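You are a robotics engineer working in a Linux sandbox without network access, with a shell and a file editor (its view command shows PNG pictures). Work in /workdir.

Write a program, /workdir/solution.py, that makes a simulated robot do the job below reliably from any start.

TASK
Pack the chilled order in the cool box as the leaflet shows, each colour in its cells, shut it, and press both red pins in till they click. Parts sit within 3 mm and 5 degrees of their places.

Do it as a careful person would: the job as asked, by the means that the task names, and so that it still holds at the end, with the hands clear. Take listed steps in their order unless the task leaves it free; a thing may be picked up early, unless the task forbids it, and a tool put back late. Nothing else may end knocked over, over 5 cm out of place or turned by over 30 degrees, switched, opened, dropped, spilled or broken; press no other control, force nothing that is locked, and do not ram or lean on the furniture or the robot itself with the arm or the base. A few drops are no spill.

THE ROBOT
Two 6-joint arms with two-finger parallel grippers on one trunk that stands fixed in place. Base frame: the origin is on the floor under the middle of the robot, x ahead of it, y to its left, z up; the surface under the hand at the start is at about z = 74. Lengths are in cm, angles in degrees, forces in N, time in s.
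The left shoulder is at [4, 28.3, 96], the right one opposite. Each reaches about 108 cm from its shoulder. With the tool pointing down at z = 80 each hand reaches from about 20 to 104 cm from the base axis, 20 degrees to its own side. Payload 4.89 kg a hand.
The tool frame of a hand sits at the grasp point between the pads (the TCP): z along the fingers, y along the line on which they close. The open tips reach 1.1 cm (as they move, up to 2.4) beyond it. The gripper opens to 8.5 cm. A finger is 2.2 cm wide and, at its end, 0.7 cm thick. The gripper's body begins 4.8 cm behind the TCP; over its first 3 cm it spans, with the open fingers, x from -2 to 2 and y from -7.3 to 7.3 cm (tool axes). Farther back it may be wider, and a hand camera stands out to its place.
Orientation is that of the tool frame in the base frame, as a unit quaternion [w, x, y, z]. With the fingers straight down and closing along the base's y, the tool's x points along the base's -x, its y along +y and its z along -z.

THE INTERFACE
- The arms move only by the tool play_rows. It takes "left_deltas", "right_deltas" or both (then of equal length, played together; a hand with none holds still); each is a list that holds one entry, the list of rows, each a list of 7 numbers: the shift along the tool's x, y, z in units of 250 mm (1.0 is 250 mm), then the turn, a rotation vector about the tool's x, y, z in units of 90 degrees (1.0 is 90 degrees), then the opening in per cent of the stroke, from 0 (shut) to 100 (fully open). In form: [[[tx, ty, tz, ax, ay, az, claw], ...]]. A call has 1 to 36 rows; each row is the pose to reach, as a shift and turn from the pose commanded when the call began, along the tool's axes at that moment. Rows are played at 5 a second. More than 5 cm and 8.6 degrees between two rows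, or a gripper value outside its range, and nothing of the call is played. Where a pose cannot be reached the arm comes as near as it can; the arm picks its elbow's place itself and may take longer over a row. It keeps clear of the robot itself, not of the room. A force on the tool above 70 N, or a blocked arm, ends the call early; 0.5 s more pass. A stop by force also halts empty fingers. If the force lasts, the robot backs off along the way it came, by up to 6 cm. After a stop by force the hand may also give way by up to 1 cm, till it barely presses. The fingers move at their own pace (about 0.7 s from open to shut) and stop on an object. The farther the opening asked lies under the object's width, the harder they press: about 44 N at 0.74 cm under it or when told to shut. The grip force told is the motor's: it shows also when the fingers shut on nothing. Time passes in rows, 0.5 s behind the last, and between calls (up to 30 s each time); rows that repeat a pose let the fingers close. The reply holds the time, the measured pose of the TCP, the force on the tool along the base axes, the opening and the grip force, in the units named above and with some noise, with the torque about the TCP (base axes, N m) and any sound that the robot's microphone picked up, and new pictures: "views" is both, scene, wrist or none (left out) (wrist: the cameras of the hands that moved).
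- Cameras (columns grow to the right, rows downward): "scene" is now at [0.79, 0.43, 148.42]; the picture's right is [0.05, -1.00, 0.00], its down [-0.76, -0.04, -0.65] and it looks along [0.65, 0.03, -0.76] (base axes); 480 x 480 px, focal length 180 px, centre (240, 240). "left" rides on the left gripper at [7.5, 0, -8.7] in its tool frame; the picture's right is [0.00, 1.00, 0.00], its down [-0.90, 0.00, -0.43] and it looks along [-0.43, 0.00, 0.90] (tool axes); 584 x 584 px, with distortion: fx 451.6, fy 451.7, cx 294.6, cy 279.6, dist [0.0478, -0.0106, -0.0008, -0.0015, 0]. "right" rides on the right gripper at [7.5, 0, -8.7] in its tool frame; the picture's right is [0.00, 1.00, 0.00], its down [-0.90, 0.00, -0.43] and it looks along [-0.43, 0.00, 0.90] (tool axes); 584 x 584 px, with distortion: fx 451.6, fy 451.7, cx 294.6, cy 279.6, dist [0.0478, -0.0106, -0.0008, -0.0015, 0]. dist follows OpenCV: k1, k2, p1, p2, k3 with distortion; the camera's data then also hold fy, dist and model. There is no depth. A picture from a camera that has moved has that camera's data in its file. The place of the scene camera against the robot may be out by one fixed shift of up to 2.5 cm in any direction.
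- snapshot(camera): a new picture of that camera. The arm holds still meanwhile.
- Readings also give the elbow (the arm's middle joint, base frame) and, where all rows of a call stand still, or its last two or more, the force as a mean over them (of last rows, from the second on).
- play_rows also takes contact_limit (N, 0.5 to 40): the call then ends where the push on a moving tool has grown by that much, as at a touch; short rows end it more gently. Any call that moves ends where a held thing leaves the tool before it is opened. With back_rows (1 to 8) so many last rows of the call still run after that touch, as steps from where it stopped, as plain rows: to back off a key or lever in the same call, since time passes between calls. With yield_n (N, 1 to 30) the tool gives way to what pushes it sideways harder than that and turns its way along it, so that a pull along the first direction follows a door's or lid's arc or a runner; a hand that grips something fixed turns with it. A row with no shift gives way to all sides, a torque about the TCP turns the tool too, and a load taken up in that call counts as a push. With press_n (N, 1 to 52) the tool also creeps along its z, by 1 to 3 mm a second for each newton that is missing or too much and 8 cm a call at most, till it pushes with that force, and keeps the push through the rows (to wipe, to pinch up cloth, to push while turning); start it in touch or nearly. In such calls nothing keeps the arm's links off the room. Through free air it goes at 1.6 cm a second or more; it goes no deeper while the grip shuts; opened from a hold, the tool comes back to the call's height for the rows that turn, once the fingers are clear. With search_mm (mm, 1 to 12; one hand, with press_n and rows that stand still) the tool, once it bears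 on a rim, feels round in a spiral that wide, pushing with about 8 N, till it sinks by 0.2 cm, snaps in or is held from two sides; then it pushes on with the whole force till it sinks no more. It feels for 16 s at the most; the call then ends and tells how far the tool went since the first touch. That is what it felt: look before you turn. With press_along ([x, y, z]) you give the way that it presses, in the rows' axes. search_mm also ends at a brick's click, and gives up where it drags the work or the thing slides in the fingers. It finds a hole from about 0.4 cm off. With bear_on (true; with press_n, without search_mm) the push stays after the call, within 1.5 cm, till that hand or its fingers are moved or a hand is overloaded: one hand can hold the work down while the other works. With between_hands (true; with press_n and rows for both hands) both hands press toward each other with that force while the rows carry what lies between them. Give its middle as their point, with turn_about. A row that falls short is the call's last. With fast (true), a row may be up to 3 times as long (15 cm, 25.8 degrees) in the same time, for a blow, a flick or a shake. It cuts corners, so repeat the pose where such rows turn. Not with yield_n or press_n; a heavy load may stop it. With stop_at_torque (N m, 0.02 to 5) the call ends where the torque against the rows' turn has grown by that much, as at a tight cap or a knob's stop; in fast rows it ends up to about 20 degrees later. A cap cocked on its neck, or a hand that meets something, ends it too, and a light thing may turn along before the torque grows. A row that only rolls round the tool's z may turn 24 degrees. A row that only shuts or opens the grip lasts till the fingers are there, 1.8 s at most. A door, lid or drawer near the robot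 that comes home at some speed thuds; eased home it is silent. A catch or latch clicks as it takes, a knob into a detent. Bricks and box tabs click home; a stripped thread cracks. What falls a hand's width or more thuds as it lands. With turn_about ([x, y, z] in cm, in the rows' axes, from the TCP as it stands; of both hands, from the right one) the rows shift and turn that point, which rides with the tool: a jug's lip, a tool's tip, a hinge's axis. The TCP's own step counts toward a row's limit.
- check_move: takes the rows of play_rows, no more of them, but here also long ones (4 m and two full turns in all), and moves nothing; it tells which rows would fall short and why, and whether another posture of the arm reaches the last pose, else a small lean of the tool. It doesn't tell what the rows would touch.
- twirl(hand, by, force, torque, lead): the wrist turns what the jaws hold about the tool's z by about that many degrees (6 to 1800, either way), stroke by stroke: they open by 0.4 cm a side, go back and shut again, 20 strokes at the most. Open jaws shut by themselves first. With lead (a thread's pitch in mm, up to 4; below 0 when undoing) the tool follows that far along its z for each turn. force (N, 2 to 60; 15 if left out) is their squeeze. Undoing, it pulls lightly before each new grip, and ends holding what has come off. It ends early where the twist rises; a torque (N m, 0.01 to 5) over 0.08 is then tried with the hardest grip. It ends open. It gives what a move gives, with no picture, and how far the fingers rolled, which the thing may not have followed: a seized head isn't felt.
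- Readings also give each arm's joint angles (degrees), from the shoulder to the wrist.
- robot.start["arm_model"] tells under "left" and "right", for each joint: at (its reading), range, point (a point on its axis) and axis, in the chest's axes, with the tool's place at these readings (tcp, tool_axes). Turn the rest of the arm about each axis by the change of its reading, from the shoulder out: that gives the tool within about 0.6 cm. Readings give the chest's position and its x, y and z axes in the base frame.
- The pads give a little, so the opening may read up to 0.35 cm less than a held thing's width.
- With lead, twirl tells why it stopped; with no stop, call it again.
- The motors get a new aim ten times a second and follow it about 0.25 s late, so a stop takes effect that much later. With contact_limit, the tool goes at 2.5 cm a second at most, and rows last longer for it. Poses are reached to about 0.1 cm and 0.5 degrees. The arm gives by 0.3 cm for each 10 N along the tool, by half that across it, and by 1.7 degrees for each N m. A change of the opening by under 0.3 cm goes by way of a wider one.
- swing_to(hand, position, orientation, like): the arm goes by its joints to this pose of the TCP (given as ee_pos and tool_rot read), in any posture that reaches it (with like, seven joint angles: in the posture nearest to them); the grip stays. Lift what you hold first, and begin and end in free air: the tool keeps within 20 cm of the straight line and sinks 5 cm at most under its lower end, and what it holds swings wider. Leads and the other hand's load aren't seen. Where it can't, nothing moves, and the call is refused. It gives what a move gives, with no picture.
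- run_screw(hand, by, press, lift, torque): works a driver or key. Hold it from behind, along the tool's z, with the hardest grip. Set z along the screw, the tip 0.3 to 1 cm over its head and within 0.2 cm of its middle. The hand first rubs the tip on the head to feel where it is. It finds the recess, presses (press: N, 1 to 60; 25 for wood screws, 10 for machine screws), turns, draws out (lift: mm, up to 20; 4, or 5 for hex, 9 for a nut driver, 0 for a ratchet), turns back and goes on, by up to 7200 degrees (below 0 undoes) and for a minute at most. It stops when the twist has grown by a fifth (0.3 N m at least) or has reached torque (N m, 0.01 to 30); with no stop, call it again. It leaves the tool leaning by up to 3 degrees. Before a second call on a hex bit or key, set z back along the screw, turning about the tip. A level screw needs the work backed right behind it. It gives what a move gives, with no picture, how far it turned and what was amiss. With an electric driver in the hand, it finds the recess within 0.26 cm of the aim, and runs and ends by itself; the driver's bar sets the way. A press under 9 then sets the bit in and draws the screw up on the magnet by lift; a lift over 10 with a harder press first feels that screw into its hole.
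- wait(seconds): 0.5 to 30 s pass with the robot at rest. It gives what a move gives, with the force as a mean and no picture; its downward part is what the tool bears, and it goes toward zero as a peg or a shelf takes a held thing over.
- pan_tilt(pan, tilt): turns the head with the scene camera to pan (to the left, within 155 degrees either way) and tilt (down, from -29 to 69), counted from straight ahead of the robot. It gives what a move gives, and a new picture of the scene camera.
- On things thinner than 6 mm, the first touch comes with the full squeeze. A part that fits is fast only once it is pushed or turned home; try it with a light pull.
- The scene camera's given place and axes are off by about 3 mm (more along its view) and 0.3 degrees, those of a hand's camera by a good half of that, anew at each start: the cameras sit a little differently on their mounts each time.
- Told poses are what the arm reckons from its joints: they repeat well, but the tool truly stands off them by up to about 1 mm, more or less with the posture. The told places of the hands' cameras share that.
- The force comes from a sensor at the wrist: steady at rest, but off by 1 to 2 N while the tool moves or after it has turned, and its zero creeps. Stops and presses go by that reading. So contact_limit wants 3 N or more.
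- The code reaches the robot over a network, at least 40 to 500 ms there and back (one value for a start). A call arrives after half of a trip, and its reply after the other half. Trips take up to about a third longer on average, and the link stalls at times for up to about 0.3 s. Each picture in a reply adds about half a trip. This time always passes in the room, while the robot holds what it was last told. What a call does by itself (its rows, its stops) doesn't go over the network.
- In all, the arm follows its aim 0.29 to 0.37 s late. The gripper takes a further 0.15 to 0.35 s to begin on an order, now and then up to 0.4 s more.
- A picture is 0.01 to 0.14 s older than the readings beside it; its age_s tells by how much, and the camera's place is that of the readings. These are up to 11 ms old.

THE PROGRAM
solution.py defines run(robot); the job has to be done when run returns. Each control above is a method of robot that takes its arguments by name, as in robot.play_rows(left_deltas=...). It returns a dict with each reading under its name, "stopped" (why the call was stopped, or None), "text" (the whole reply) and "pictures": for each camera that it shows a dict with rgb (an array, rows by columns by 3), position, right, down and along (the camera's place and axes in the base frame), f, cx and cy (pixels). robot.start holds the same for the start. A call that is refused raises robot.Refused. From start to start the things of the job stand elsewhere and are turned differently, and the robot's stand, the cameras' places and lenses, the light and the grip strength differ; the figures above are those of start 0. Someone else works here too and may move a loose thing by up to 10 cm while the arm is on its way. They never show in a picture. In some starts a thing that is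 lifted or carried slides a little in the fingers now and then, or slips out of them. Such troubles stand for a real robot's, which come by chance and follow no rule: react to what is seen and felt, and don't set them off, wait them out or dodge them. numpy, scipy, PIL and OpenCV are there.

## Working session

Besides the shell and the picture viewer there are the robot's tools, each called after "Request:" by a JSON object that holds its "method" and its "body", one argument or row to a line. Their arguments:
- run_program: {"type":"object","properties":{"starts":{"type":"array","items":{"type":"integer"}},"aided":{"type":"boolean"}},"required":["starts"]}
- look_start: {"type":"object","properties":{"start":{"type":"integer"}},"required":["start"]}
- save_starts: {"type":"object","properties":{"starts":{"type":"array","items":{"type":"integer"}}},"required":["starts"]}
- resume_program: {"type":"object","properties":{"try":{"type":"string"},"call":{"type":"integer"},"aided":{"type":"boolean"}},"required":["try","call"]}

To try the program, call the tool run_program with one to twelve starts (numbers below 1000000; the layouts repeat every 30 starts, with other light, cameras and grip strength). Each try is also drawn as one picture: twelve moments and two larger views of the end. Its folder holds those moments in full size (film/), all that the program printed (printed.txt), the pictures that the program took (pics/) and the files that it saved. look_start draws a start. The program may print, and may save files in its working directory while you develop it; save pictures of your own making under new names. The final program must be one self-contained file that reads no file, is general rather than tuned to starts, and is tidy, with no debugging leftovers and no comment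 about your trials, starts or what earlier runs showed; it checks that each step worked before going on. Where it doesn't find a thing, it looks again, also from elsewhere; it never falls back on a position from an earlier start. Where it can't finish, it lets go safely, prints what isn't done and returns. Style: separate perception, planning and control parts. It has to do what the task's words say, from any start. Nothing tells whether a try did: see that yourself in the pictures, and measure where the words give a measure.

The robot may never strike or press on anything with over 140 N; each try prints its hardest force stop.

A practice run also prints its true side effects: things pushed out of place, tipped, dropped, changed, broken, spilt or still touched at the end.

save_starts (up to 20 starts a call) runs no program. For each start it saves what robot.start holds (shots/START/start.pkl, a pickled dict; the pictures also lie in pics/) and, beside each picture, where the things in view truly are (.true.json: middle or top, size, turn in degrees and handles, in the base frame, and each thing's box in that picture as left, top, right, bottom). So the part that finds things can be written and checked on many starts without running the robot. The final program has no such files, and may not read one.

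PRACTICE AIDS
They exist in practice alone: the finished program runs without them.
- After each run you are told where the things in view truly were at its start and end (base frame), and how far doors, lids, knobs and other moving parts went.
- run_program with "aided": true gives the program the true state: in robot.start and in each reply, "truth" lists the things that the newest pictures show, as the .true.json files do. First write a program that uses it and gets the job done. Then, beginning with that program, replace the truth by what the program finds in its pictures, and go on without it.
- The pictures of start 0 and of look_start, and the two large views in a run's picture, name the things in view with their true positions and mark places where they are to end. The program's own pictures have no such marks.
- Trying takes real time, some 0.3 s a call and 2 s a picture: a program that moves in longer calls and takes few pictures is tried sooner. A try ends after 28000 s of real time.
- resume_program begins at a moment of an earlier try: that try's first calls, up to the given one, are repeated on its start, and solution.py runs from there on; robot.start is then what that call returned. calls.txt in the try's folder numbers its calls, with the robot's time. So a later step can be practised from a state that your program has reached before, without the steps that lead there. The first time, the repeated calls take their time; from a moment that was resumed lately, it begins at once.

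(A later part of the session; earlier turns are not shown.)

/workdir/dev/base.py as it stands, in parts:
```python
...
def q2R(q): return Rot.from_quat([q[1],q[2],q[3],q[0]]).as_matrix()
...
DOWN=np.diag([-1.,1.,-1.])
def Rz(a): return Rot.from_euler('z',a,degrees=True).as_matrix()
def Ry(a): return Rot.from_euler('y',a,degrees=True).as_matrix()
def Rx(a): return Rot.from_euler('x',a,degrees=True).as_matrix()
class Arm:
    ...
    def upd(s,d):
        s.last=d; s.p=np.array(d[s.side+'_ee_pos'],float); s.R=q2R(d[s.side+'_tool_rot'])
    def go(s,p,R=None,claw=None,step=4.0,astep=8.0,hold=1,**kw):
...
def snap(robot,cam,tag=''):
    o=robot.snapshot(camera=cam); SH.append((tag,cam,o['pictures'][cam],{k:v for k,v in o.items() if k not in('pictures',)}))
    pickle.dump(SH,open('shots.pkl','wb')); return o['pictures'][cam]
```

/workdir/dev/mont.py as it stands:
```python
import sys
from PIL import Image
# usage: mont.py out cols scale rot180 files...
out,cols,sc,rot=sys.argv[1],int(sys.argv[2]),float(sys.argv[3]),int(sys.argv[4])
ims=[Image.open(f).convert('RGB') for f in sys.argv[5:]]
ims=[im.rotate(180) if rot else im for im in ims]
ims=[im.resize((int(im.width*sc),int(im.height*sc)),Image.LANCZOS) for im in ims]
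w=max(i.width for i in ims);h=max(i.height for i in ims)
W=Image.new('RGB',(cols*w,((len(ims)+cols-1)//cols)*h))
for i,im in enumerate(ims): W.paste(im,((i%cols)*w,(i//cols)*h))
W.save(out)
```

View /workdir/tmp/m.png

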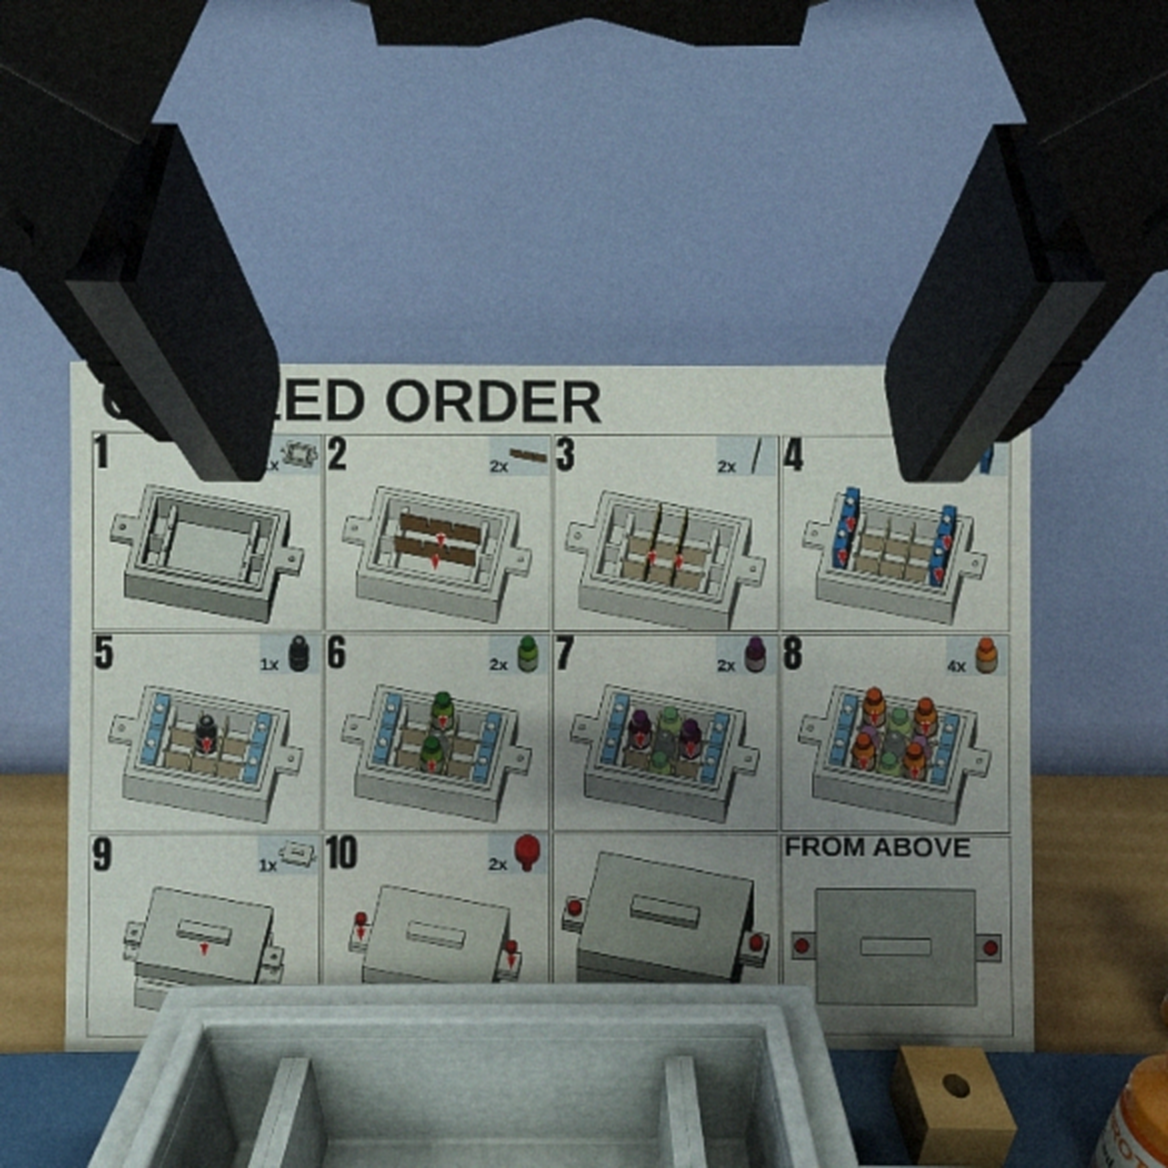

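```bash
cd /workdir; f=($(ls runs/003_start0/pics/*right.png)); python3 dev/mont.py tmp/m.png 2 1.5 1 ${f[2]} ${f[3]} ${f[4]} ${f[5]};  python3 dev/mont.py tmp/m2.png 3 1.1 1 ${f[6]} ${f[7]} ${f[8]} ${f[9]} ${f[10]} ${f[11]}
```

```text
(no output)
```

View /workdir/tmp/m.png

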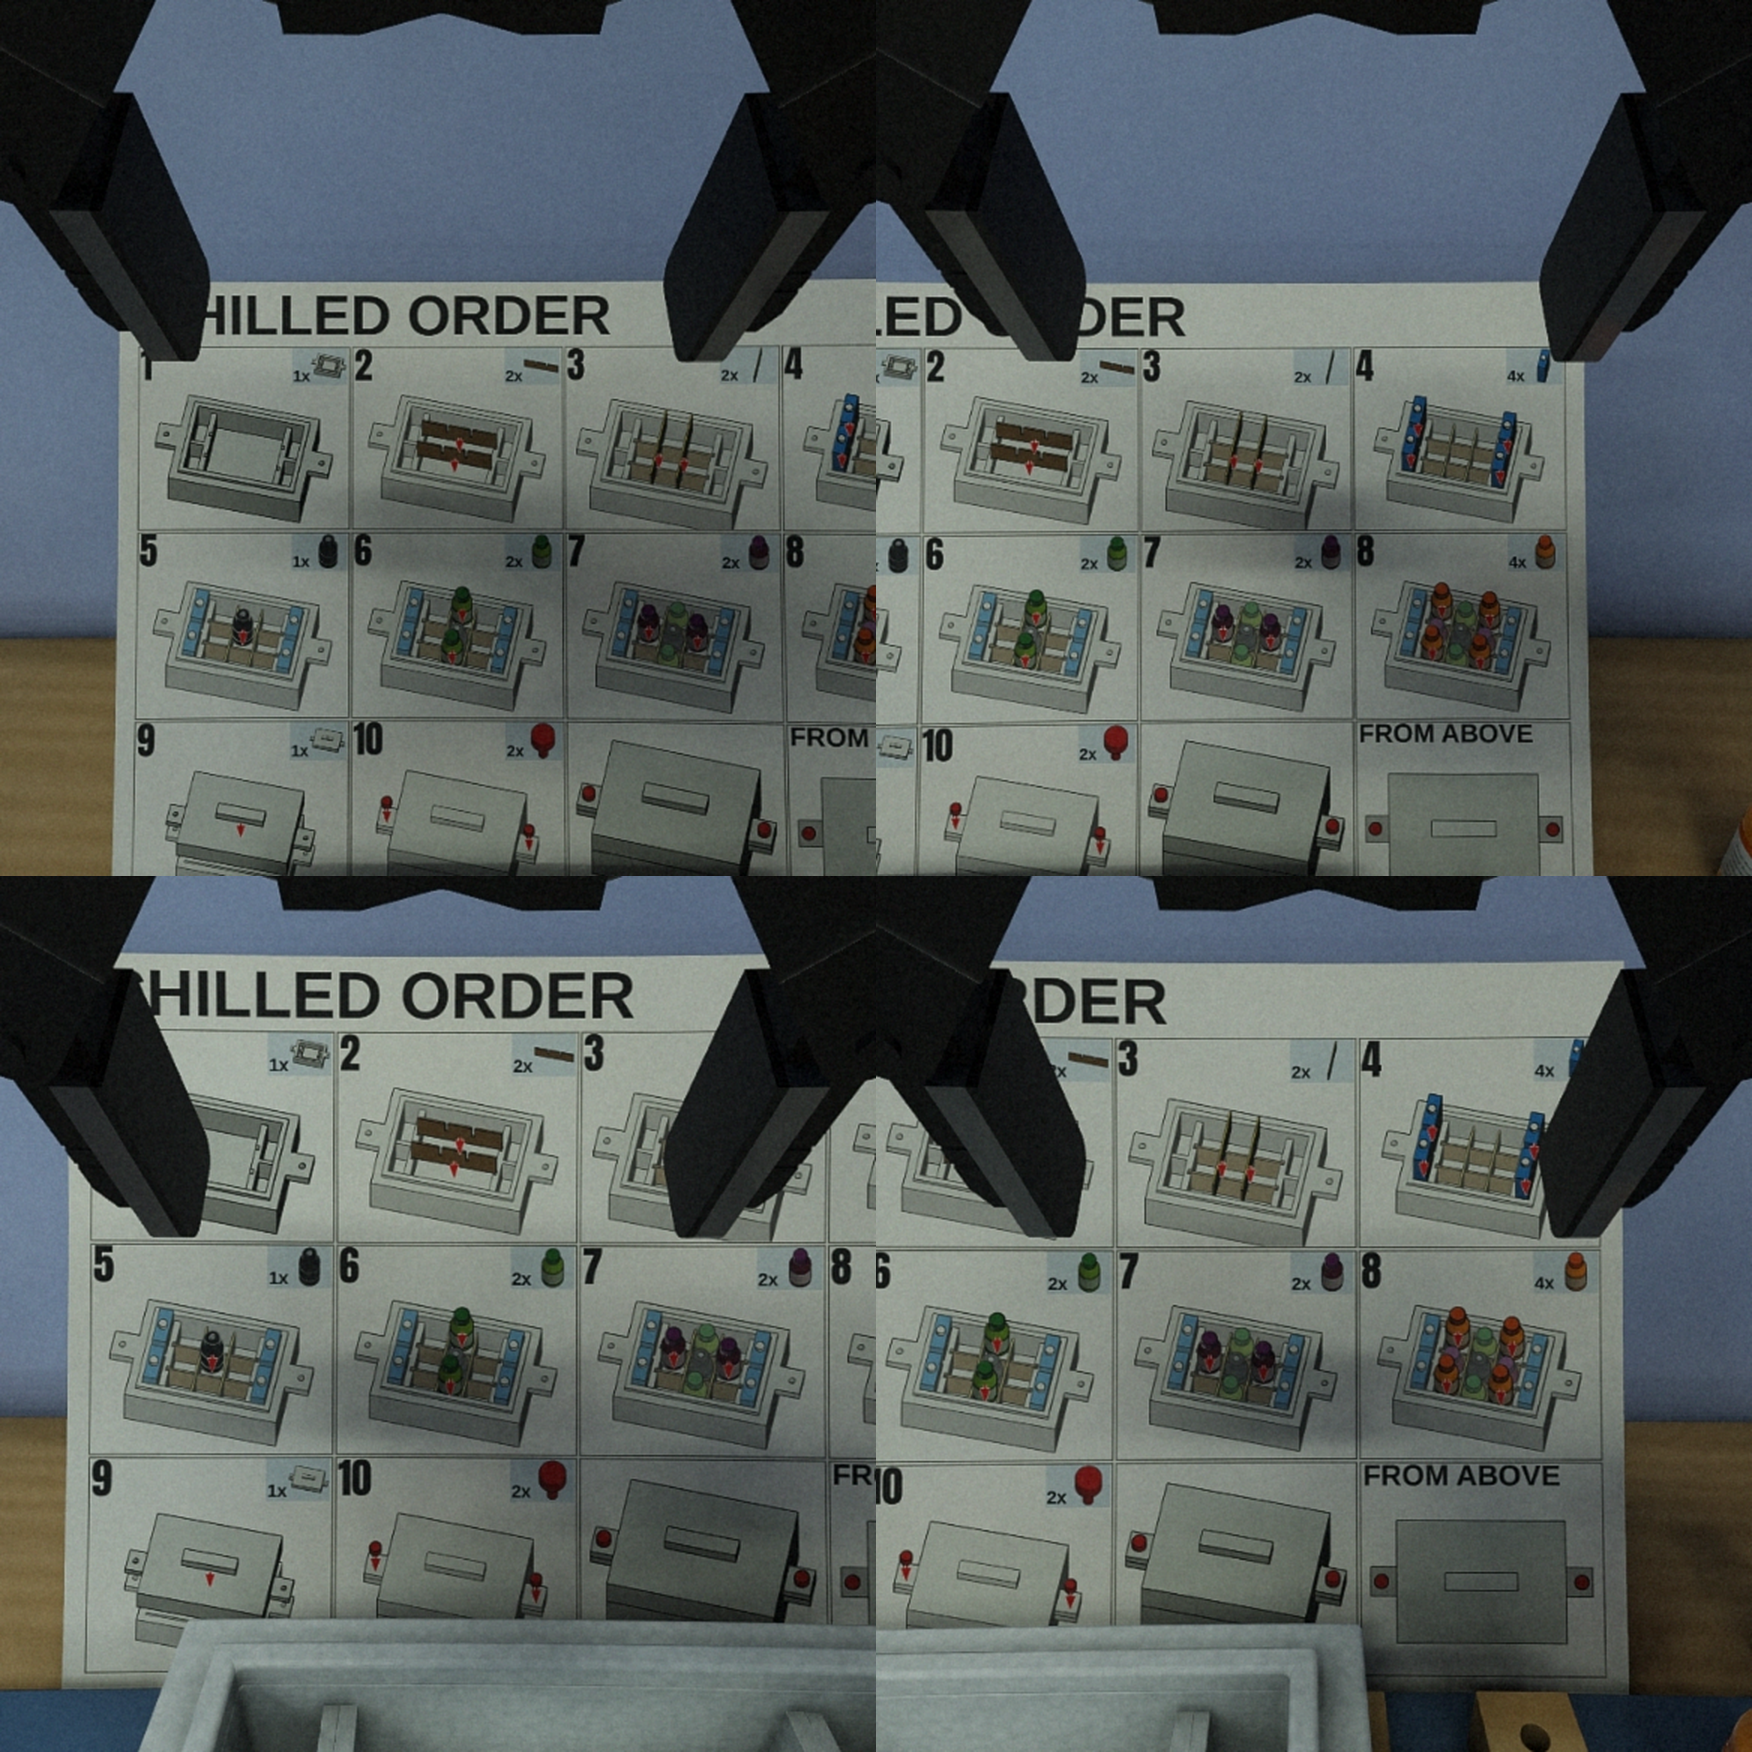

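View /workdir/tmp/m2.png

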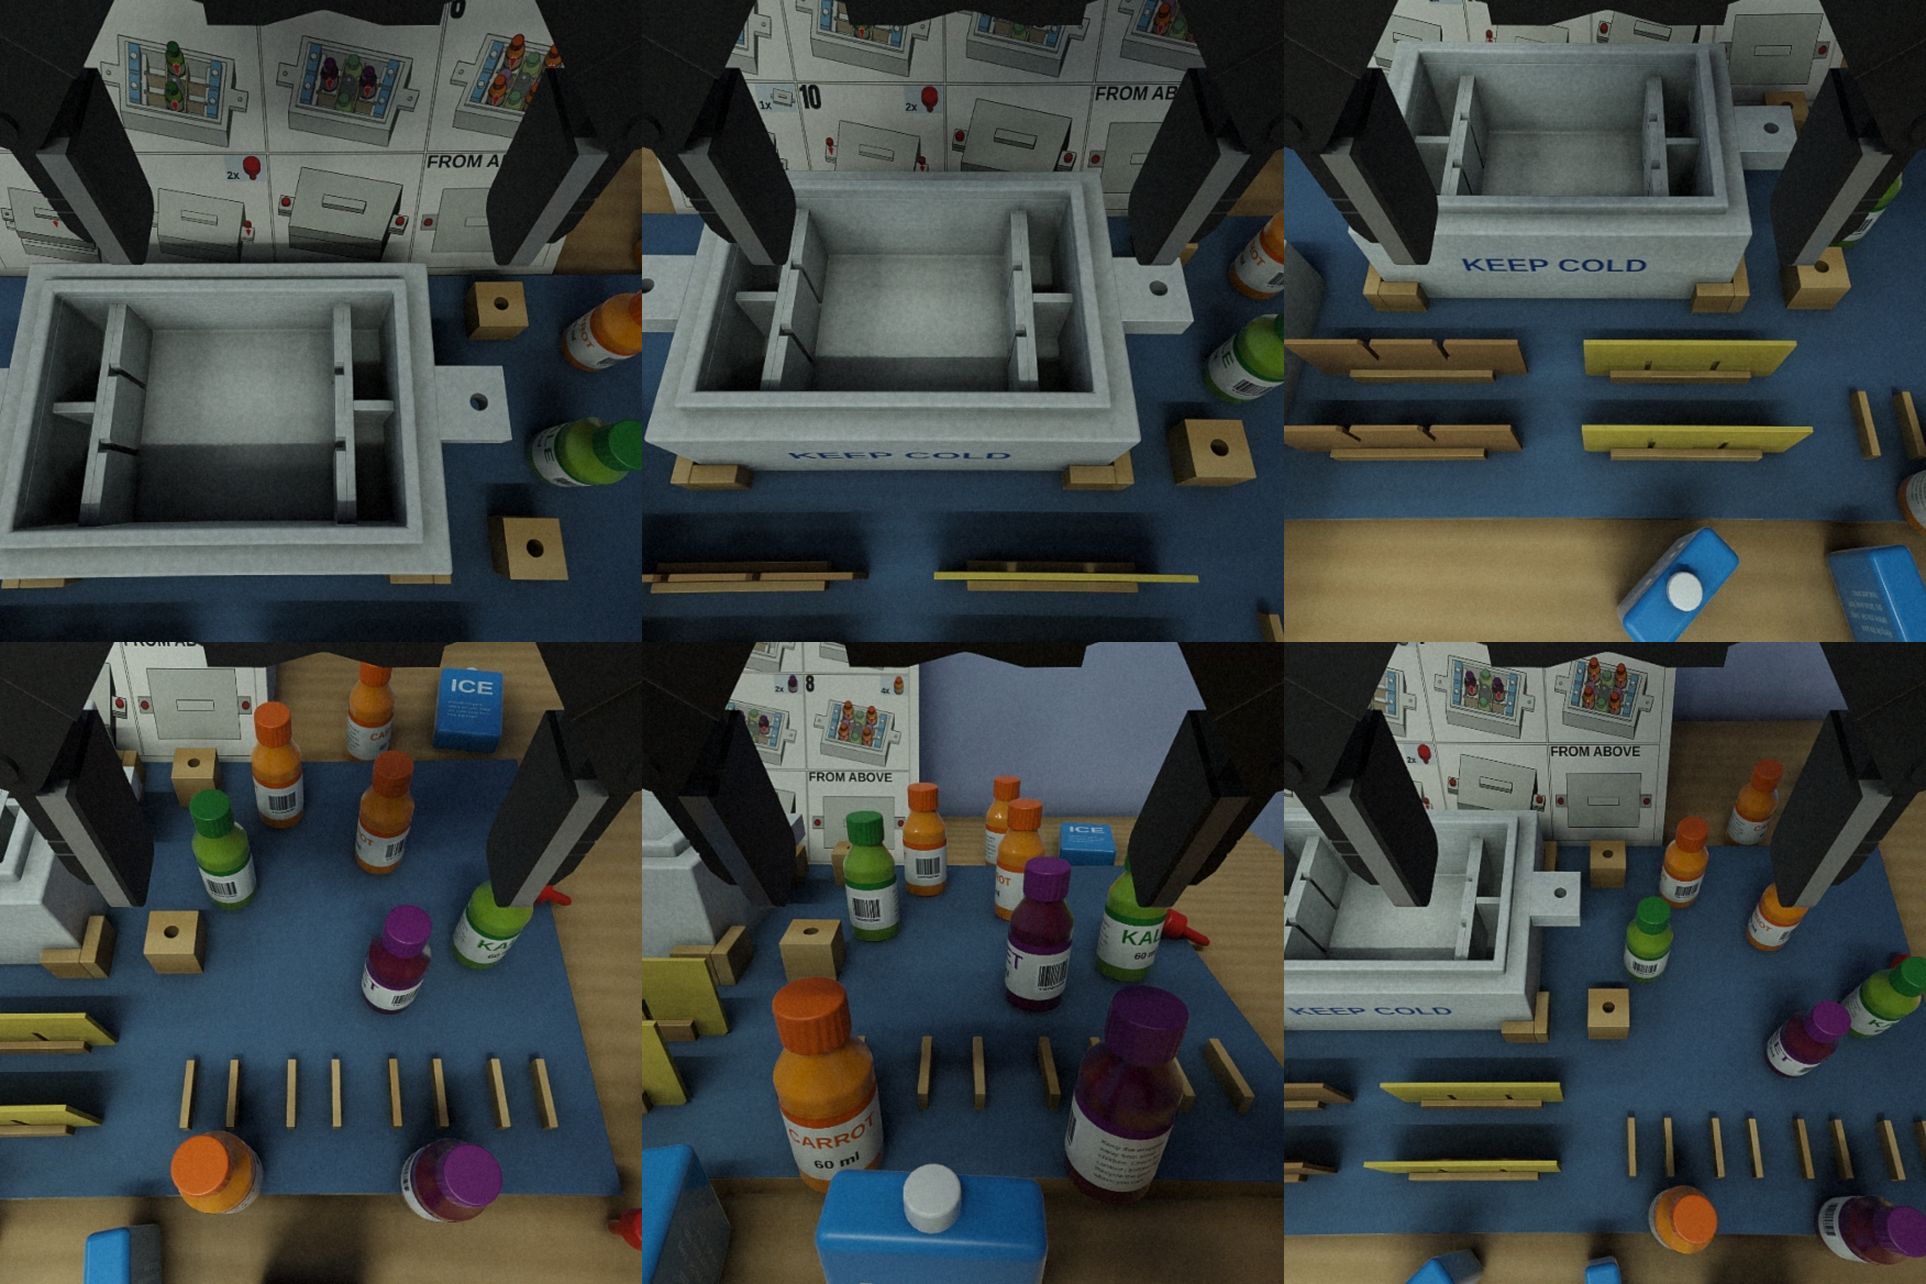

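View /workdir/runs/003_start0/film.png

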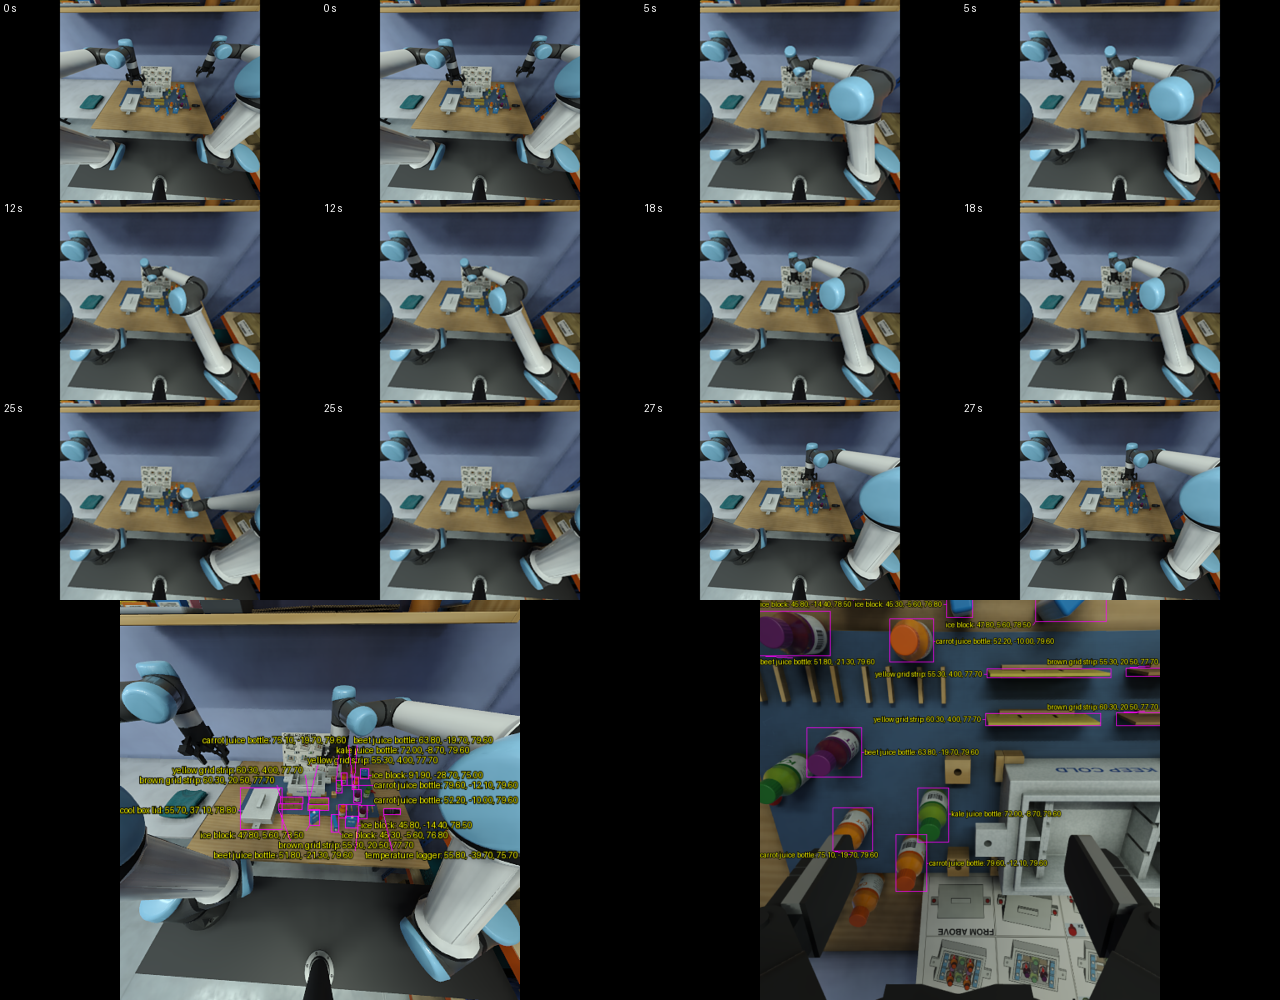

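```bash
cd /workdir; ls runs/003_start0/film; cat runs/003_start0/calls.txt | cut -c1-200 | head -8; python3 - <<'E'
import pickle
S=pickle.load(open('runs/003_start0/shots.pkl','rb'))
for s in S[5:9]:
    t=s[3]['truth']
    print(type(t), [ (x['name']) for x in (t if isinstance(t,list) else t['things'])])
print(S[8][3]['truth'][:3] if isinstance(S[8][3]['truth'],list) else S[8][3]['truth'])
E
```

```text
00_0s.png
01_0s.png
02_5s.png
03_5s.png
04_12s.png
05_12s.png
06_18s.png
07_18s.png
08_25s.png
09_25s.png
10_27s.png
11_27s.png
1 2.1 s play_rows
2 5.5 s play_rows
3 5.6 s snapshot
4 7.3 s play_rows
5 7.5 s snapshot
6 9.3 s play_rows
7 9.5 s snapshot
8 11.6 s play_rows
<class 'list'> ['cool box lid', 'ice block', 'ice block', 'ice block', 'ice block', 'brown grid strip', 'yellow grid strip', 'brown grid strip', 'yellow grid strip', 'carrot juice bottle', 'kale juice bottle', 'carrot juice bottle', 'beet juice bottle', 'temperature logger', 'beet juice bottle', 'carrot juice bottle']
<class 'list'> ['cool box lid', 'ice block', 'ice block', 'ice block', 'ice block', 'brown grid strip', 'yellow grid strip', 'brown grid strip', 'yellow grid strip', 'carrot juice bottle', 'kale juice bottle', 'carrot juice bottle', 'beet juice bottle', 'temperature logger', 'beet juice bottle', 'carrot juice bottle']
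<class 'list'> ['cool box lid', 'ice block', 'ice block', 'ice block', 'ice block', 'brown grid strip', 'yellow grid strip', 'brown grid strip', 'yellow grid strip', 'carrot juice bottle', 'kale juice bottle', 'carrot juice bottle', 'beet juice bottle', 'temperature logger', 'beet juice bottle', 'carrot juice bottle']
<class 'list'> ['cool box lid', 'ice block', 'ice block', 'ice block', 'ice block', 'brown grid strip', 'yellow grid strip', 'brown grid strip', 'yellow grid strip', 'carrot juice bottle', 'kale juice bottle', 'carrot juice bottle', 'beet juice bottle', 'temperature logger', 'beet juice bottle', 'carrot juice bottle']
[{'name': 'cool box lid', 'centre': [55.7, 37.1, 78.8], 'size': [30.6, 16.7, 7.2], 'yaw': 180.0, 'tilt': 0, 'foot_top_z': [75.2, 82.4]}, {'name': 'ice block', 'centre': [47.8, 5.6, 78.5], 'size': [2.1, 5.6, 9.1], 'yaw': 44.0, 'tilt': 0, 'foot_top_z': [74.0, 83.1]}, {'name': 'ice block', 'centre': [45.3, -5.6, 76.8], 'size': [2.1, 5.6, 9.1], 'yaw': -81.0, 'tilt': 90, 'foot_top_z': [74.0, 79.6]}]
```

```bash
cd /workdir; cat > dev/kin0.py <<'E'
import numpy as np, pickle
from scipy.spatial.transform import Rotation as Rot
def rod(ax,a):
    return Rot.from_rotvec(np.array(ax)*a).as_matrix()
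for s in (0,1,5):
  d=pickle.load(open(f'shots/{s}/start.pkl','rb'))
  for side in('left','right'):
    m=d['arm_model'][side]
    # bring to zero readings
    P=np.array(m['point']);A=np.array(m['axis']);at=np.radians(m['at'])
    T=np.eye(4); outP=[];outA=[]
    for i in range(7):
        outP.append(T[:3,:3]@P[i]+T[:3,3]); outA.append(T[:3,:3]@A[i])
        if i==2: continue
        R=rod(A[i]/np.linalg.norm(A[i]),-at[i]); M=np.eye(4);M[:3,:3]=R;M[:3,3]=P[i]-R@P[i]; T=T@M
    np.set_printoptions(precision=3,suppress=True,linewidth=200)
    print(s,side,d['chest position'],d['chest axes'][0]); 
    if s==0: print(np.c_[outP,outA])
    print(T[:3,:3]@np.array(m['tcp'])+T[:3,3], (T[:3,:3]@np.array(m['tool_axes']).T).T.ravel())
for s in range(20):
  d=pickle.load(open(f'shots/{s}/start.pkl','rb'))
  print(s,d['left_ee_pos'],d['right_ee_pos'],d['chest position'],[ (round(p['f'],1),p['cx'],p['cy'],p['rgb'].shape[:2]) for p in d['pictures'].values()])
E
python3 dev/kin0.py; pip list 2>/dev/null | head -40; which gcc g++ cc
```

```text
0 left [0.0, -0.0, 96.02] [1.0, 0.0004, 0.0]
[[ 6.    42.     0.     0.     0.    -1.   ]
 [ 6.003 28.196  0.    -0.     1.     0.   ]
 [ 6.003 28.196  0.     0.     0.     0.   ]
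 [ 6.002 41.297 42.495 -0.     1.     0.   ]
 [ 6.    41.298 81.69   0.    -1.     0.   ]
 [ 6.004 28.595 81.69   1.     0.    -0.   ]
 [16.    18.597 81.684  0.     1.     0.   ]]
[16.002  4.387 81.689] [-1.  0.  0. -0.  0. -1. -0. -1. -0.]
0 right [0.0, -0.0, 96.02] [1.0, 0.0004, 0.0]
[[  6.    -42.      0.      0.      0.      1.   ]
 [  5.996 -28.206   0.     -0.      1.      0.   ]
 [  5.996 -28.206  -0.      0.      0.      0.   ]
 [  6.    -41.298  42.499  -0.      1.     -0.   ]
 [  6.007 -41.302  81.702   0.     -1.      0.   ]
 [  6.011 -28.598  81.702  -1.     -0.      0.   ]
 [ 16.007 -18.606  81.699   0.      1.      0.   ]]
[16.004 -4.396 81.693] [-1.  0.  0.  0. -0.  1.  0.  1.  0.]
1 left [0.02, 0.0, 95.99] [1.0, 0.0004, 0.0]
[15.993  4.387 81.7  ] [-1.  0.  0. -0. -0. -1. -0. -1.  0.]
1 right [0.02, 0.0, 95.99] [1.0, 0.0004, 0.0]
[16.013 -4.403 81.7  ] [-1. -0.  0.  0. -0.  1. -0.  1.  0.]
5 left [-0.0, -0.01, 95.97] [1.0, 0.0, 0.0]
[15.991  4.393 81.705] [-1.  0. -0.  0. -0. -1. -0. -1.  0.]
5 right [-0.0, -0.01, 95.97] [1.0, 0.0, 0.0]
[15.98  -4.389 81.707] [-1.  0. -0. -0.  0.  1.  0.  1. -0.]
0 [51.62, 21.8, 108.38] [67.17, -37.42, 107.74] [0.0, -0.0, 96.02] [(179.9, 240.0, 240.0, (480, 480)), (451.6, 294.6, 279.6, (584, 584)), (451.6, 294.6, 279.6, (584, 584))]
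1 [54.48, 13.04, 111.74] [57.28, -37.85, 107.23] [0.02, 0.0, 95.99] [(201.1, 240.0, 240.0, (480, 480)), (451.6, 294.6, 279.6, (584, 584)), (451.6, 294.6, 279.6, (584, 584))]
2 [56.0, 1.89, 103.17] [59.7, -44.98, 107.56] [-0.01, -0.0, 95.97] [(189.2, 240.0, 240.0, (480, 480)), (451.6, 294.6, 279.6, (584, 584)), (451.6, 294.6, 279.6, (584, 584))]
3 [58.69, 31.05, 110.9] [51.73, -21.51, 104.24] [0.0, 0.01, 95.99] [(231.4, 240.0, 240.0, (480, 480)), (451.6, 294.6, 279.6, (584, 584)), (451.6, 294.6, 279.6, (584, 584))]
4 [53.93, 15.21, 105.56] [48.75, -34.96, 104.13] [-0.01, -0.02, 96.01] [(245.7, 240.0, 240.0, (480, 480)), (451.6, 294.6, 279.6, (584, 584)), (451.6, 294.6, 279.6, (584, 584))]
5 [63.81, 43.63, 103.78] [54.45, -13.38, 105.03] [-0.0, -0.01, 95.97] [(205.6, 240.0, 240.0, (480, 480)), (451.6, 294.6, 279.6, (584, 584)), (451.6, 294.6, 279.6, (584, 584))]
6 [61.79, 15.95, 102.63] [56.53, -29.09, 103.58] [0.01, 0.01, 96.02] [(193.7, 240.0, 240.0, (480, 480)), (451.6, 294.6, 279.6, (584, 584)), (451.6, 294.6, 279.6, (584, 584))]
7 [57.9, 19.97, 104.38] [51.57, -21.89, 111.58] [-0.01, -0.01, 96.02] [(198.9, 240.0, 240.0, (480, 480)), (451.6, 294.6, 279.6, (584, 584)), (451.6, 294.6, 279.6, (584, 584))]
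8 [60.61, 29.09, 105.59] [58.45, -29.71, 109.95] [0.02, -0.01, 96.0] [(210.2, 240.0, 240.0, (480, 480)), (451.6, 294.6, 279.6, (584, 584)), (451.6, 294.6, 279.6, (584, 584))]
9 [56.93, 30.15, 101.74] [52.18, -20.3, 109.61] [-0.0, -0.01, 96.0] [(217.2, 240.0, 240.0, (480, 480)), (451.6, 294.6, 279.6, (584, 584)), (451.6, 294.6, 279.6, (584, 584))]
10 [52.79, 18.78, 104.04] [63.3, -39.13, 112.33] [0.01, -0.0, 95.99] [(208.4, 240.0, 240.0, (480, 480)), (451.6, 294.6, 279.6, (584, 584)), (451.6, 294.6, 279.6, (584, 584))]
11 [59.54, 7.93, 102.04] [60.23, -43.54, 111.07] [0.0, 0.01, 96.01] [(207.5, 240.0, 240.0, (480, 480)), (451.6, 294.6, 279.6, (584, 584)), (451.6, 294.6, 279.6, (584, 584))]
12 [58.32, 23.99, 102.12] [53.41, -17.05, 108.34] [-0.01, -0.0, 95.99] [(226.3, 240.0, 240.0, (480, 480)), (451.6, 294.6, 279.6, (584, 584)), (451.6, 294.6, 279.6, (584, 584))]
13 [54.31, 13.99, 105.16] [45.77, -37.99, 101.75] [-0.01, -0.01, 96.0] [(241.0, 240.0, 240.0, (480, 480)), (451.6, 294.6, 279.6, (584, 584)), (451.6, 294.6, 279.6, (584, 584))]
14 [52.46, 19.78, 112.18] [63.59, -32.69, 109.27] [-0.0, -0.01, 96.03] [(206.6, 240.0, 240.0, (480, 480)), (451.6, 294.6, 279.6, (584, 584)), (451.6, 294.6, 279.6, (584, 584))]
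15 [55.02, 10.54, 107.41] [52.47, -31.1, 102.97] [-0.01, -0.0, 96.01] [(203.8, 240.0, 240.0, (480, 480)), (451.6, 294.6, 279.6, (584, 584)), (451.6, 294.6, 279.6, (584, 584))]
16 [64.54, 28.76, 105.82] [58.63, -25.23, 104.25] [0.01, -0.01, 96.0] [(235.9, 240.0, 240.0, (480, 480)), (451.6, 294.6, 279.6, (584, 584)), (451.6, 294.6, 279.6, (584, 584))]
17 [55.1, 10.7, 106.35] [62.22, -45.2, 104.36] [-0.01, -0.01, 96.0] [(195.5, 240.0, 240.0, (480, 480)), (451.6, 294.6, 279.6, (584, 584)), (451.6, 294.6, 279.6, (584, 584))]
18 [59.43, 22.16, 102.43] [69.67, -33.61, 102.47] [-0.01, -0.0, 96.0] [(180.5, 240.0, 240.0, (480, 480)), (451.6, 294.6, 279.6, (584, 584)), (451.6, 294.6, 279.6, (584, 584))]
19 [52.51, 19.69, 106.39] [55.52, -34.07, 112.6] [-0.01, 0.01, 96.01] [(239.5, 240.0, 240.0, (480, 480)), (451.6, 294.6, 279.6, (584, 584)), (451.6, 294.6, 279.6, (584, 584))]which: no gcc in (/usr/local/sbin:/usr/local/bin:/usr/sbin:/usr/bin:/sbin:/bin)
which: no g++ in (/usr/local/sbin:/usr/local/bin:/usr/sbin:/usr/bin:/sbin:/bin)
which: no cc in (/usr/local/sbin:/usr/local/bin:/usr/sbin:/usr/bin:/sbin:/bin)
```

```bash
cd /workdir; cat >> dev/base.py <<'E'
def unit(v): v=np.array(v,float); return v/np.linalg.norm(v)
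def ik(side,p,R):
    s=1 if side=='left' else -1
    B=np.array([6,42*s,96.]); z=R[:,2]; W=p-24.2*z-B
    r=np.hypot(W[0],W[1]); phi=np.arctan2(W[1],W[0])+s*np.arcsin(13.4/r)
    f=np.array([np.cos(phi),np.sin(phi),0]); n=np.array([-np.sin(phi),np.cos(phi),0])
    e=unit(np.cross(z,n)); w=W-10*e; a,b=w@f,w[2]
    c=(a*a+b*b-42.5**2-39.2**2)/(2*42.5*39.2)
    if abs(c)>1: return None
    q3=np.arccos(c); q1=np.arctan2(a,b)-np.arctan2(39.2*np.sin(q3),42.5+39.2*c)
    q4=q1+q3+np.arctan2(e[2],e@f)
    q5=np.arccos(np.clip(-s*z@n,-1,1))
    x0=-e; q6=np.arctan2(np.cross(x0,R[:,0])@z,x0@R[:,0])*(-s)
    return np.degrees([-s*phi,q1,q3,q4,q5,q6])
def fk(side,q):
    s=1 if side=='left' else -1
    Rp=Rz(-s*q[0]); up=np.array([0,0,1.])
    w=Rp@(42.5*Ry(q[1])@up+39.2*Ry(q[1]+q[2])@up+[0,-13.4*s,0])+[6,42*s,96]
    R1=Rp@Ry(q[1]+q[2]-q[3]); R2=R1@Rx(s*q[4])@Ry(q[5])
    R=R2@np.array([[-1,0,0],[0,0,-s],[0,-s,0]]).T
    return w+10*R1[:,0]+24.2*R[:,2],R
def jgo(arm,p,R,claw=None,**kw):
    p=np.array(p,float)
    if claw is not None: arm.claw=claw
    q0=np.delete(arm.last[arm.side+'_joint angles'],2); q1=ik(arm.side,p,R)
    if q1 is None or abs(q1[5])>174: print('unreachable',p,q1); return None
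    n=max(1,int(np.ceil(max(np.linalg.norm(p-arm.p)/4,np.abs(q1-q0)[3:].sum()/7,abs(q1[0]-q0[0])/7))))
    P=[(arm.p+(p-arm.p)*k/n,fk(arm.side,q0+(q1-q0)*k/n)[1]) for k in range(1,n+1)]
    while P:
        rows=[]
        for pp,RR in P[:20]:
            rv=Rot.from_matrix(arm.R.T@RR).as_rotvec()
            rows.append([float(x) for x in [*(arm.R.T@(pp-arm.p)/25),*(rv/(np.pi/2)),arm.claw]])
        P=P[20:]
        if not P: rows.append(rows[-1])
        o=arm.r.play_rows(**{arm.side+'_deltas':[rows]},**kw); arm.upd(o)
        if o['stopped']: print('stopped',o['stopped']); return o
    return o
CAM=np.array([7.5,0,-8.7])
def view(target,dist,az,lean,aim=10):
    """tool yaw az, lean (+ = pointing to the side away from camera); target appears aim deg above the optical axis"""
    R=Rz(az)@Ry(-lean)@DOWN
    a=np.radians(25.5-aim); d=R@np.array([-np.sin(a),0,np.cos(a)])
    return np.array(target)-dist*d-R@CAM,R
E
python3 - <<'E'
import sys; sys.path.insert(0,'/workdir/dev')
from base import *
S=pickle.load(open('/workdir/runs/003_start0/shots.pkl','rb'))
np.set_printoptions(precision=1,suppress=True)
for s in S[:3]+S[9:10]:
  for side in('left','right'):
    d=s[3]; p=np.array(d[side+'_ee_pos']);R=q2R(d[side+'_tool_rot']); q=ik(side,p,R)
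    pp,RR=fk(side,q)
    print(q,d[side+'_joint angles'],np.abs(pp-p).max().round(3),np.abs(RR-R).max().round(3))
E
cat dev/base.py > solution.py; cat >> solution.py <<'E'
def run(robot):
    L=Arm(robot,'left'); R=Arm(robot,'right')
    jgo(R,[55,-45,110],DOWN)
    def V(arm,tag,*a,**k):
        p,Rm=view(*a,**k)
        if jgo(arm,p,Rm) is not None: snap(robot,arm.side,tag)
    B=[74,9,82]
    for az,lean,d in[(0,-15,28),(0,10,28),(-50,0,26),(-90,-15,24),(-130,0,26),(-180,-15,28),(-90,0,30),(0,0,30),(60,-10,28),(90,-15,26)]:
        V(L,'box',B,d,az,lean)
    for t,az,lean in[([74,15,81],0,-15),([74,3,81],0,-15),([74,3,81],-90,15),([74,23,81],-90,0)]:
        V(L,'boxnear',t,20,az,lean)
    jgo(L,[60,15,105],DOWN)
    for t,az,lean in[([57,20.5,78],0,25),([57,4,78],0,25),([57,20.5,78],-60,10),([57,4,78],-60,10)]:
        V(L,'strips',t,24,az,lean)
    jgo(L,[55,30,105],DOWN)
    for az,lean in[(0,-15),(0,25),(-90,-15),(-90,30),(60,10),(90,-10)]:
        V(L,'lid',[55.7,37.1,80],32,az,lean)
    jgo(L,[50,40,110],DOWN)
    for t,az,lean,d in[([70,-31,75],0,-15,22),([70,-31,75],90,20,22),([70,-31,75],90,-15,22),([56,-39.7,76],0,-15,24),([56,-39.7,76],90,20,24),([48,-28,75],0,-15,22),([48,-28,75],0,25,22),([46,-14,79],0,35,24),([46,-14,79],90,10,24),([47,0,79],0,35,26),([47,0,79],0,-15,26),([64,-20,80],45,35,24)]:
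        V(R,'items',t,d,az,lean)
    jgo(R,[50,-10,108],DOWN)
    # look at the right gripper
    p,Rm=view([50,-10,115],34,-90,55,aim=10); jgo(L,p,Rm)
    for az in (0,90):
      for c in (100,50,0):
        jgo(R,[50,-10,108],Rz(az)@DOWN,claw=c); R.go(R.p,hold=5); snap(robot,'left','grip'); 
        if az==0: snap(robot,'right','own')
        print(c,R.last['right_grip_width'])
E
```

```text
Traceback (most recent call last):
  File "<stdin>", line 7, in <module>
KeyError: 'left_ee_pos'
```

```bash
cd /workdir; python3 - <<'E'
import sys; sys.path.insert(0,'/workdir/dev')
from base import *
S=pickle.load(open('/workdir/runs/003_start0/shots.pkl','rb'))
print({k:v for k,v in S[0][3].items() if k!='truth'})
np.set_printoptions(precision=1,suppress=True)
d=pickle.load(open('shots/0/start.pkl','rb'))
T=[(side,np.array(d[side+'_ee_pos']),q2R(d[side+'_tool_rot']),d[side+'_joint angles']) for side in('left','right')]
T+=[('right',np.array([72,9,108.]),Ry(-35)@DOWN,[33.7, 35.5, 0.0, 65.7, 131.0, 108.6, 28.8]),('left',np.array([72,-9,108.]),Ry(-35)@DOWN,None)]
for side,p,R,j in T:
    q=ik(side,p,R); pp,RR=fk(side,q)
    print(q,j,np.abs(pp-p).max().round(3),np.abs(RR-R).max().round(3))
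E
```

```text
{'stopped': None, 'text': 'taken', 'taken': ''}
[ 8.3 -0.9 99.6 98.7 90.   8.3] [8.3, -0.9, 0.0, 99.6, 98.7, 90.0, 8.3] 0.0 0.0
[-8.3 14.9 82.6 97.7 90.1 -8.4] [-8.3, 15.0, 0.0, 82.5, 97.6, 90.1, -8.4] 0.0 0.0
[ 33.8  35.4  66.1 131.7 108.6  28.7] [33.7, 35.5, 0.0, 65.7, 131.0, 108.6, 28.8] 0.0 0.0
[ 33.8  35.4  66.1 131.7 108.6  28.7] None 0.0 0.0
```

Request:
{"method": "run_program", "body": {
  "starts": [0],
  "aided": true
}}

```text
start 0: the program ran to its end; ended at 194 s after 107 calls; force stops 0; side effects: none; picture: runs/004_start0/film.png
truly, at the start (base frame, cm): cool box lid middle [55.7, 37.1, 78.8], turned 180.0 degrees; ice block middle [47.8, 5.6, 78.5], turned 44.0 degrees; ice block middle [45.3, -5.6, 76.8], turned -81.0 degrees; ice block middle [91.9, -28.7, 75.0], turned -105.0 degrees; ice block middle [45.8, -14.4, 78.5], turned 177.0 degrees; brown grid strip middle [60.3, 20.5, 77.7], turned -90.0 degrees; yellow grid strip middle [60.3, 4.0, 77.7], turned -90.0 degrees; brown grid strip middle [55.3, 20.5, 77.7], turned -90.0 degrees; yellow grid strip middle [55.3, 4.0, 77.7], turned -90.0 degrees; carrot juice bottle middle [79.6, -12.1, 79.6], turned 158.0 degrees; kale juice bottle middle [72.0, -8.7, 79.6], turned 138.0 degrees; carrot juice bottle middle [52.2, -10.0, 79.6], turned -76.0 degrees; beet juice bottle middle [63.8, -19.7, 79.6], turned 174.0 degrees; temperature logger middle [55.8, -39.7, 75.7], turned -180.0 degrees; beet juice bottle middle [51.8, -21.3, 79.6], turned 39.0 degrees; carrot juice bottle middle [75.1, -19.7, 79.6], turned -175.0 degrees
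truly, at the end (base frame, cm): cool box lid middle [55.7, 37.1, 78.8], turned 180.0 degrees; ice block middle [47.8, 5.6, 78.5], turned 44.0 degrees; ice block middle [45.3, -5.6, 76.8], turned -81.0 degrees; ice block middle [91.9, -28.7, 75.0], turned -105.0 degrees; ice block middle [45.8, -14.4, 78.5], turned 177.0 degrees; brown grid strip middle [60.3, 20.5, 77.7], turned -90.0 degrees; yellow grid strip middle [60.3, 4.0, 77.7], turned -90.0 degrees; brown grid strip middle [55.3, 20.5, 77.7], turned -90.0 degrees; yellow grid strip middle [55.3, 4.0, 77.7], turned -90.0 degrees; carrot juice bottle middle [79.6, -12.1, 79.6], turned 158.0 degrees; kale juice bottle middle [72.0, -8.7, 79.6], turned 138.0 degrees; carrot juice bottle middle [52.2, -10.0, 79.6], turned -76.0 degrees; beet juice bottle middle [63.8, -19.7, 79.6], turned 174.0 degrees; temperature logger middle [55.8, -39.7, 75.7], turned -180.0 degrees; beet juice bottle middle [51.8, -21.3, 79.6], turned 39.0 degrees; carrot juice bottle middle [75.1, -19.7, 79.6], turned -175.0 degrees
stopped stopped in row 3 (right hand): the arm was blocked (forearm on something outside); the commanded pose is now the measured one
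stopped stopped in row 6 (right hand): the arm was blocked (forearm on something outside); the commanded pose is now the measured one
100 8.51
50 4.19
0 0.0
100 8.51
50 4.29
0 0.0
```

```bash
cd /workdir; cat runs/004_start0/printed.txt; python3 - <<'E'
import pickle,numpy as np
np.set_printoptions(precision=2,suppress=True)
S=pickle.load(open('runs/004_start0/shots.pkl','rb'))
from PIL import Image
import os
os.makedirs('tmp/s4',exist_ok=True)
for i,s in enumerate(S):
    print(i,s[0],s[1],s[2]['position'],s[2]['along'])
    Image.fromarray(s[2]['rgb']).save(f'tmp/s4/{i:02d}.png')
E
python3 dev/mont.py tmp/m.png 4 0.8 1 tmp/s4/2[4-9].png tmp/s4/3[0-5].png; grep -v -E "play_rows$|snapshot$" runs/004_start0/calls.txt | head
```

```text
stopped stopped in row 3 (right hand): the arm was blocked (forearm on something outside); the commanded pose is now the measured one
stopped stopped in row 6 (right hand): the arm was blocked (forearm on something outside); the commanded pose is now the measured one
100 8.51
50 4.19
0 0.0
100 8.51
50 4.29
0 0.0
0 box left [ 73.81   9.06 110.01] [ 0.18 -0.   -0.98]
1 box left [ 61.96   9.12 107.33] [ 0.58 -0.   -0.82]
2 box left [ 69.52  14.38 106.99] [ 0.28 -0.33 -0.9 ]
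3 box left [ 74.08   9.2  106.04] [ 0.   -0.17 -0.98]
4 box left [ 78.51  14.43 107.11] [-0.27 -0.33 -0.9 ]
5 box left [ 74.28   8.98 109.92] [-0.18  0.01 -0.98]
6 box left [ 74.12  17.12 110.91] [-0.   -0.43 -0.9 ]
7 box left [ 65.94   9.01 110.96] [ 0.43 -0.   -0.9 ]
8 box left [ 72.67   6.8  109.86] [ 0.14  0.23 -0.96]
9 box left [ 74.06   8.81 108.  ] [-0.    0.18 -0.98]
10 boxnear left [ 73.89  15.02 101.06] [ 0.18 -0.   -0.98]
11 boxnear left [ 73.83   2.99 100.86] [ 0.19  0.   -0.98]
12 boxnear left [74.12 13.27 98.34] [-0.   -0.65 -0.76]
13 boxnear left [ 73.92  28.44 100.3 ] [ 0.   -0.43 -0.9 ]
14 strips left [41.42 20.59 96.37] [ 0.77 -0.01 -0.64]
15 strips left [41.43  3.93 96.19] [ 0.77  0.   -0.63]
16 strips left [51.86 29.64 99.58] [ 0.29 -0.51 -0.81]
17 strips left [51.81 12.93 99.65] [ 0.29 -0.51 -0.81]
18 lid left [ 55.46  37.22 111.91] [ 0.18 -0.   -0.98]
19 lid left [ 34.9   37.12 104.35] [ 0.77  0.   -0.63]
20 lid left [ 55.85  37.45 112.  ] [-0.01 -0.18 -0.98]
21 lid left [ 55.66  60.   102.53] [ 0.   -0.82 -0.57]
22 lid left [ 48.78  25.32 108.89] [ 0.3   0.5  -0.82]
23 lid left [ 55.76  33.99 111.88] [-0.    0.27 -0.96]
24 items right [ 69.73 -30.95  97.1 ] [ 0.18  0.   -0.98]
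25 items right [ 69.83 -43.68  93.14] [ 0.    0.71 -0.7 ]
26 items right [ 69.89 -31.13  97.2 ] [-0.    0.18 -0.98]
27 items right [ 55.72 -39.66 100.15] [ 0.18  0.01 -0.98]
28 items right [ 55.03 -41.83  99.56] [ 0.19  0.21 -0.96]
29 items right [ 47.68 -27.91  97.13] [ 0.18 -0.   -0.98]
30 items right [ 33.61 -27.87  91.94] [ 0.77 -0.   -0.63]
31 items right [ 27.4  -13.94  94.4 ] [ 0.87 -0.   -0.49]
32 items right [ 45.94 -24.37 100.8 ] [-0.    0.58 -0.81]
33 items right [26.9   0.05 95.71] [ 0.87 -0.   -0.5 ]
34 items right [ 46.57   0.08 105.19] [ 0.19  0.   -0.98]
35 items right [ 50.78 -32.96  95.26] [ 0.62  0.61 -0.49]
36 grip left [ 49.93  22.15 126.34] [ 0.   -0.99 -0.16]
37 own right [ 42.46  -9.96 116.92] [ 0.43 -0.   -0.9 ]
38 grip left [ 49.93  22.15 126.35] [ 0.   -0.99 -0.16]
39 own right [ 42.4   -9.92 116.84] [ 0.43 -0.   -0.9 ]
40 grip left [ 49.93  22.15 126.34] [ 0.   -0.99 -0.16]
41 own right [ 42.4   -9.92 116.84] [ 0.43 -0.   -0.9 ]
42 grip left [ 49.93  22.15 126.35] [ 0.   -0.99 -0.16]
43 grip left [ 49.93  22.15 126.34] [ 0.   -0.99 -0.16]
44 grip left [ 49.93  22.15 126.34] [ 0.   -0.99 -0.16]
```

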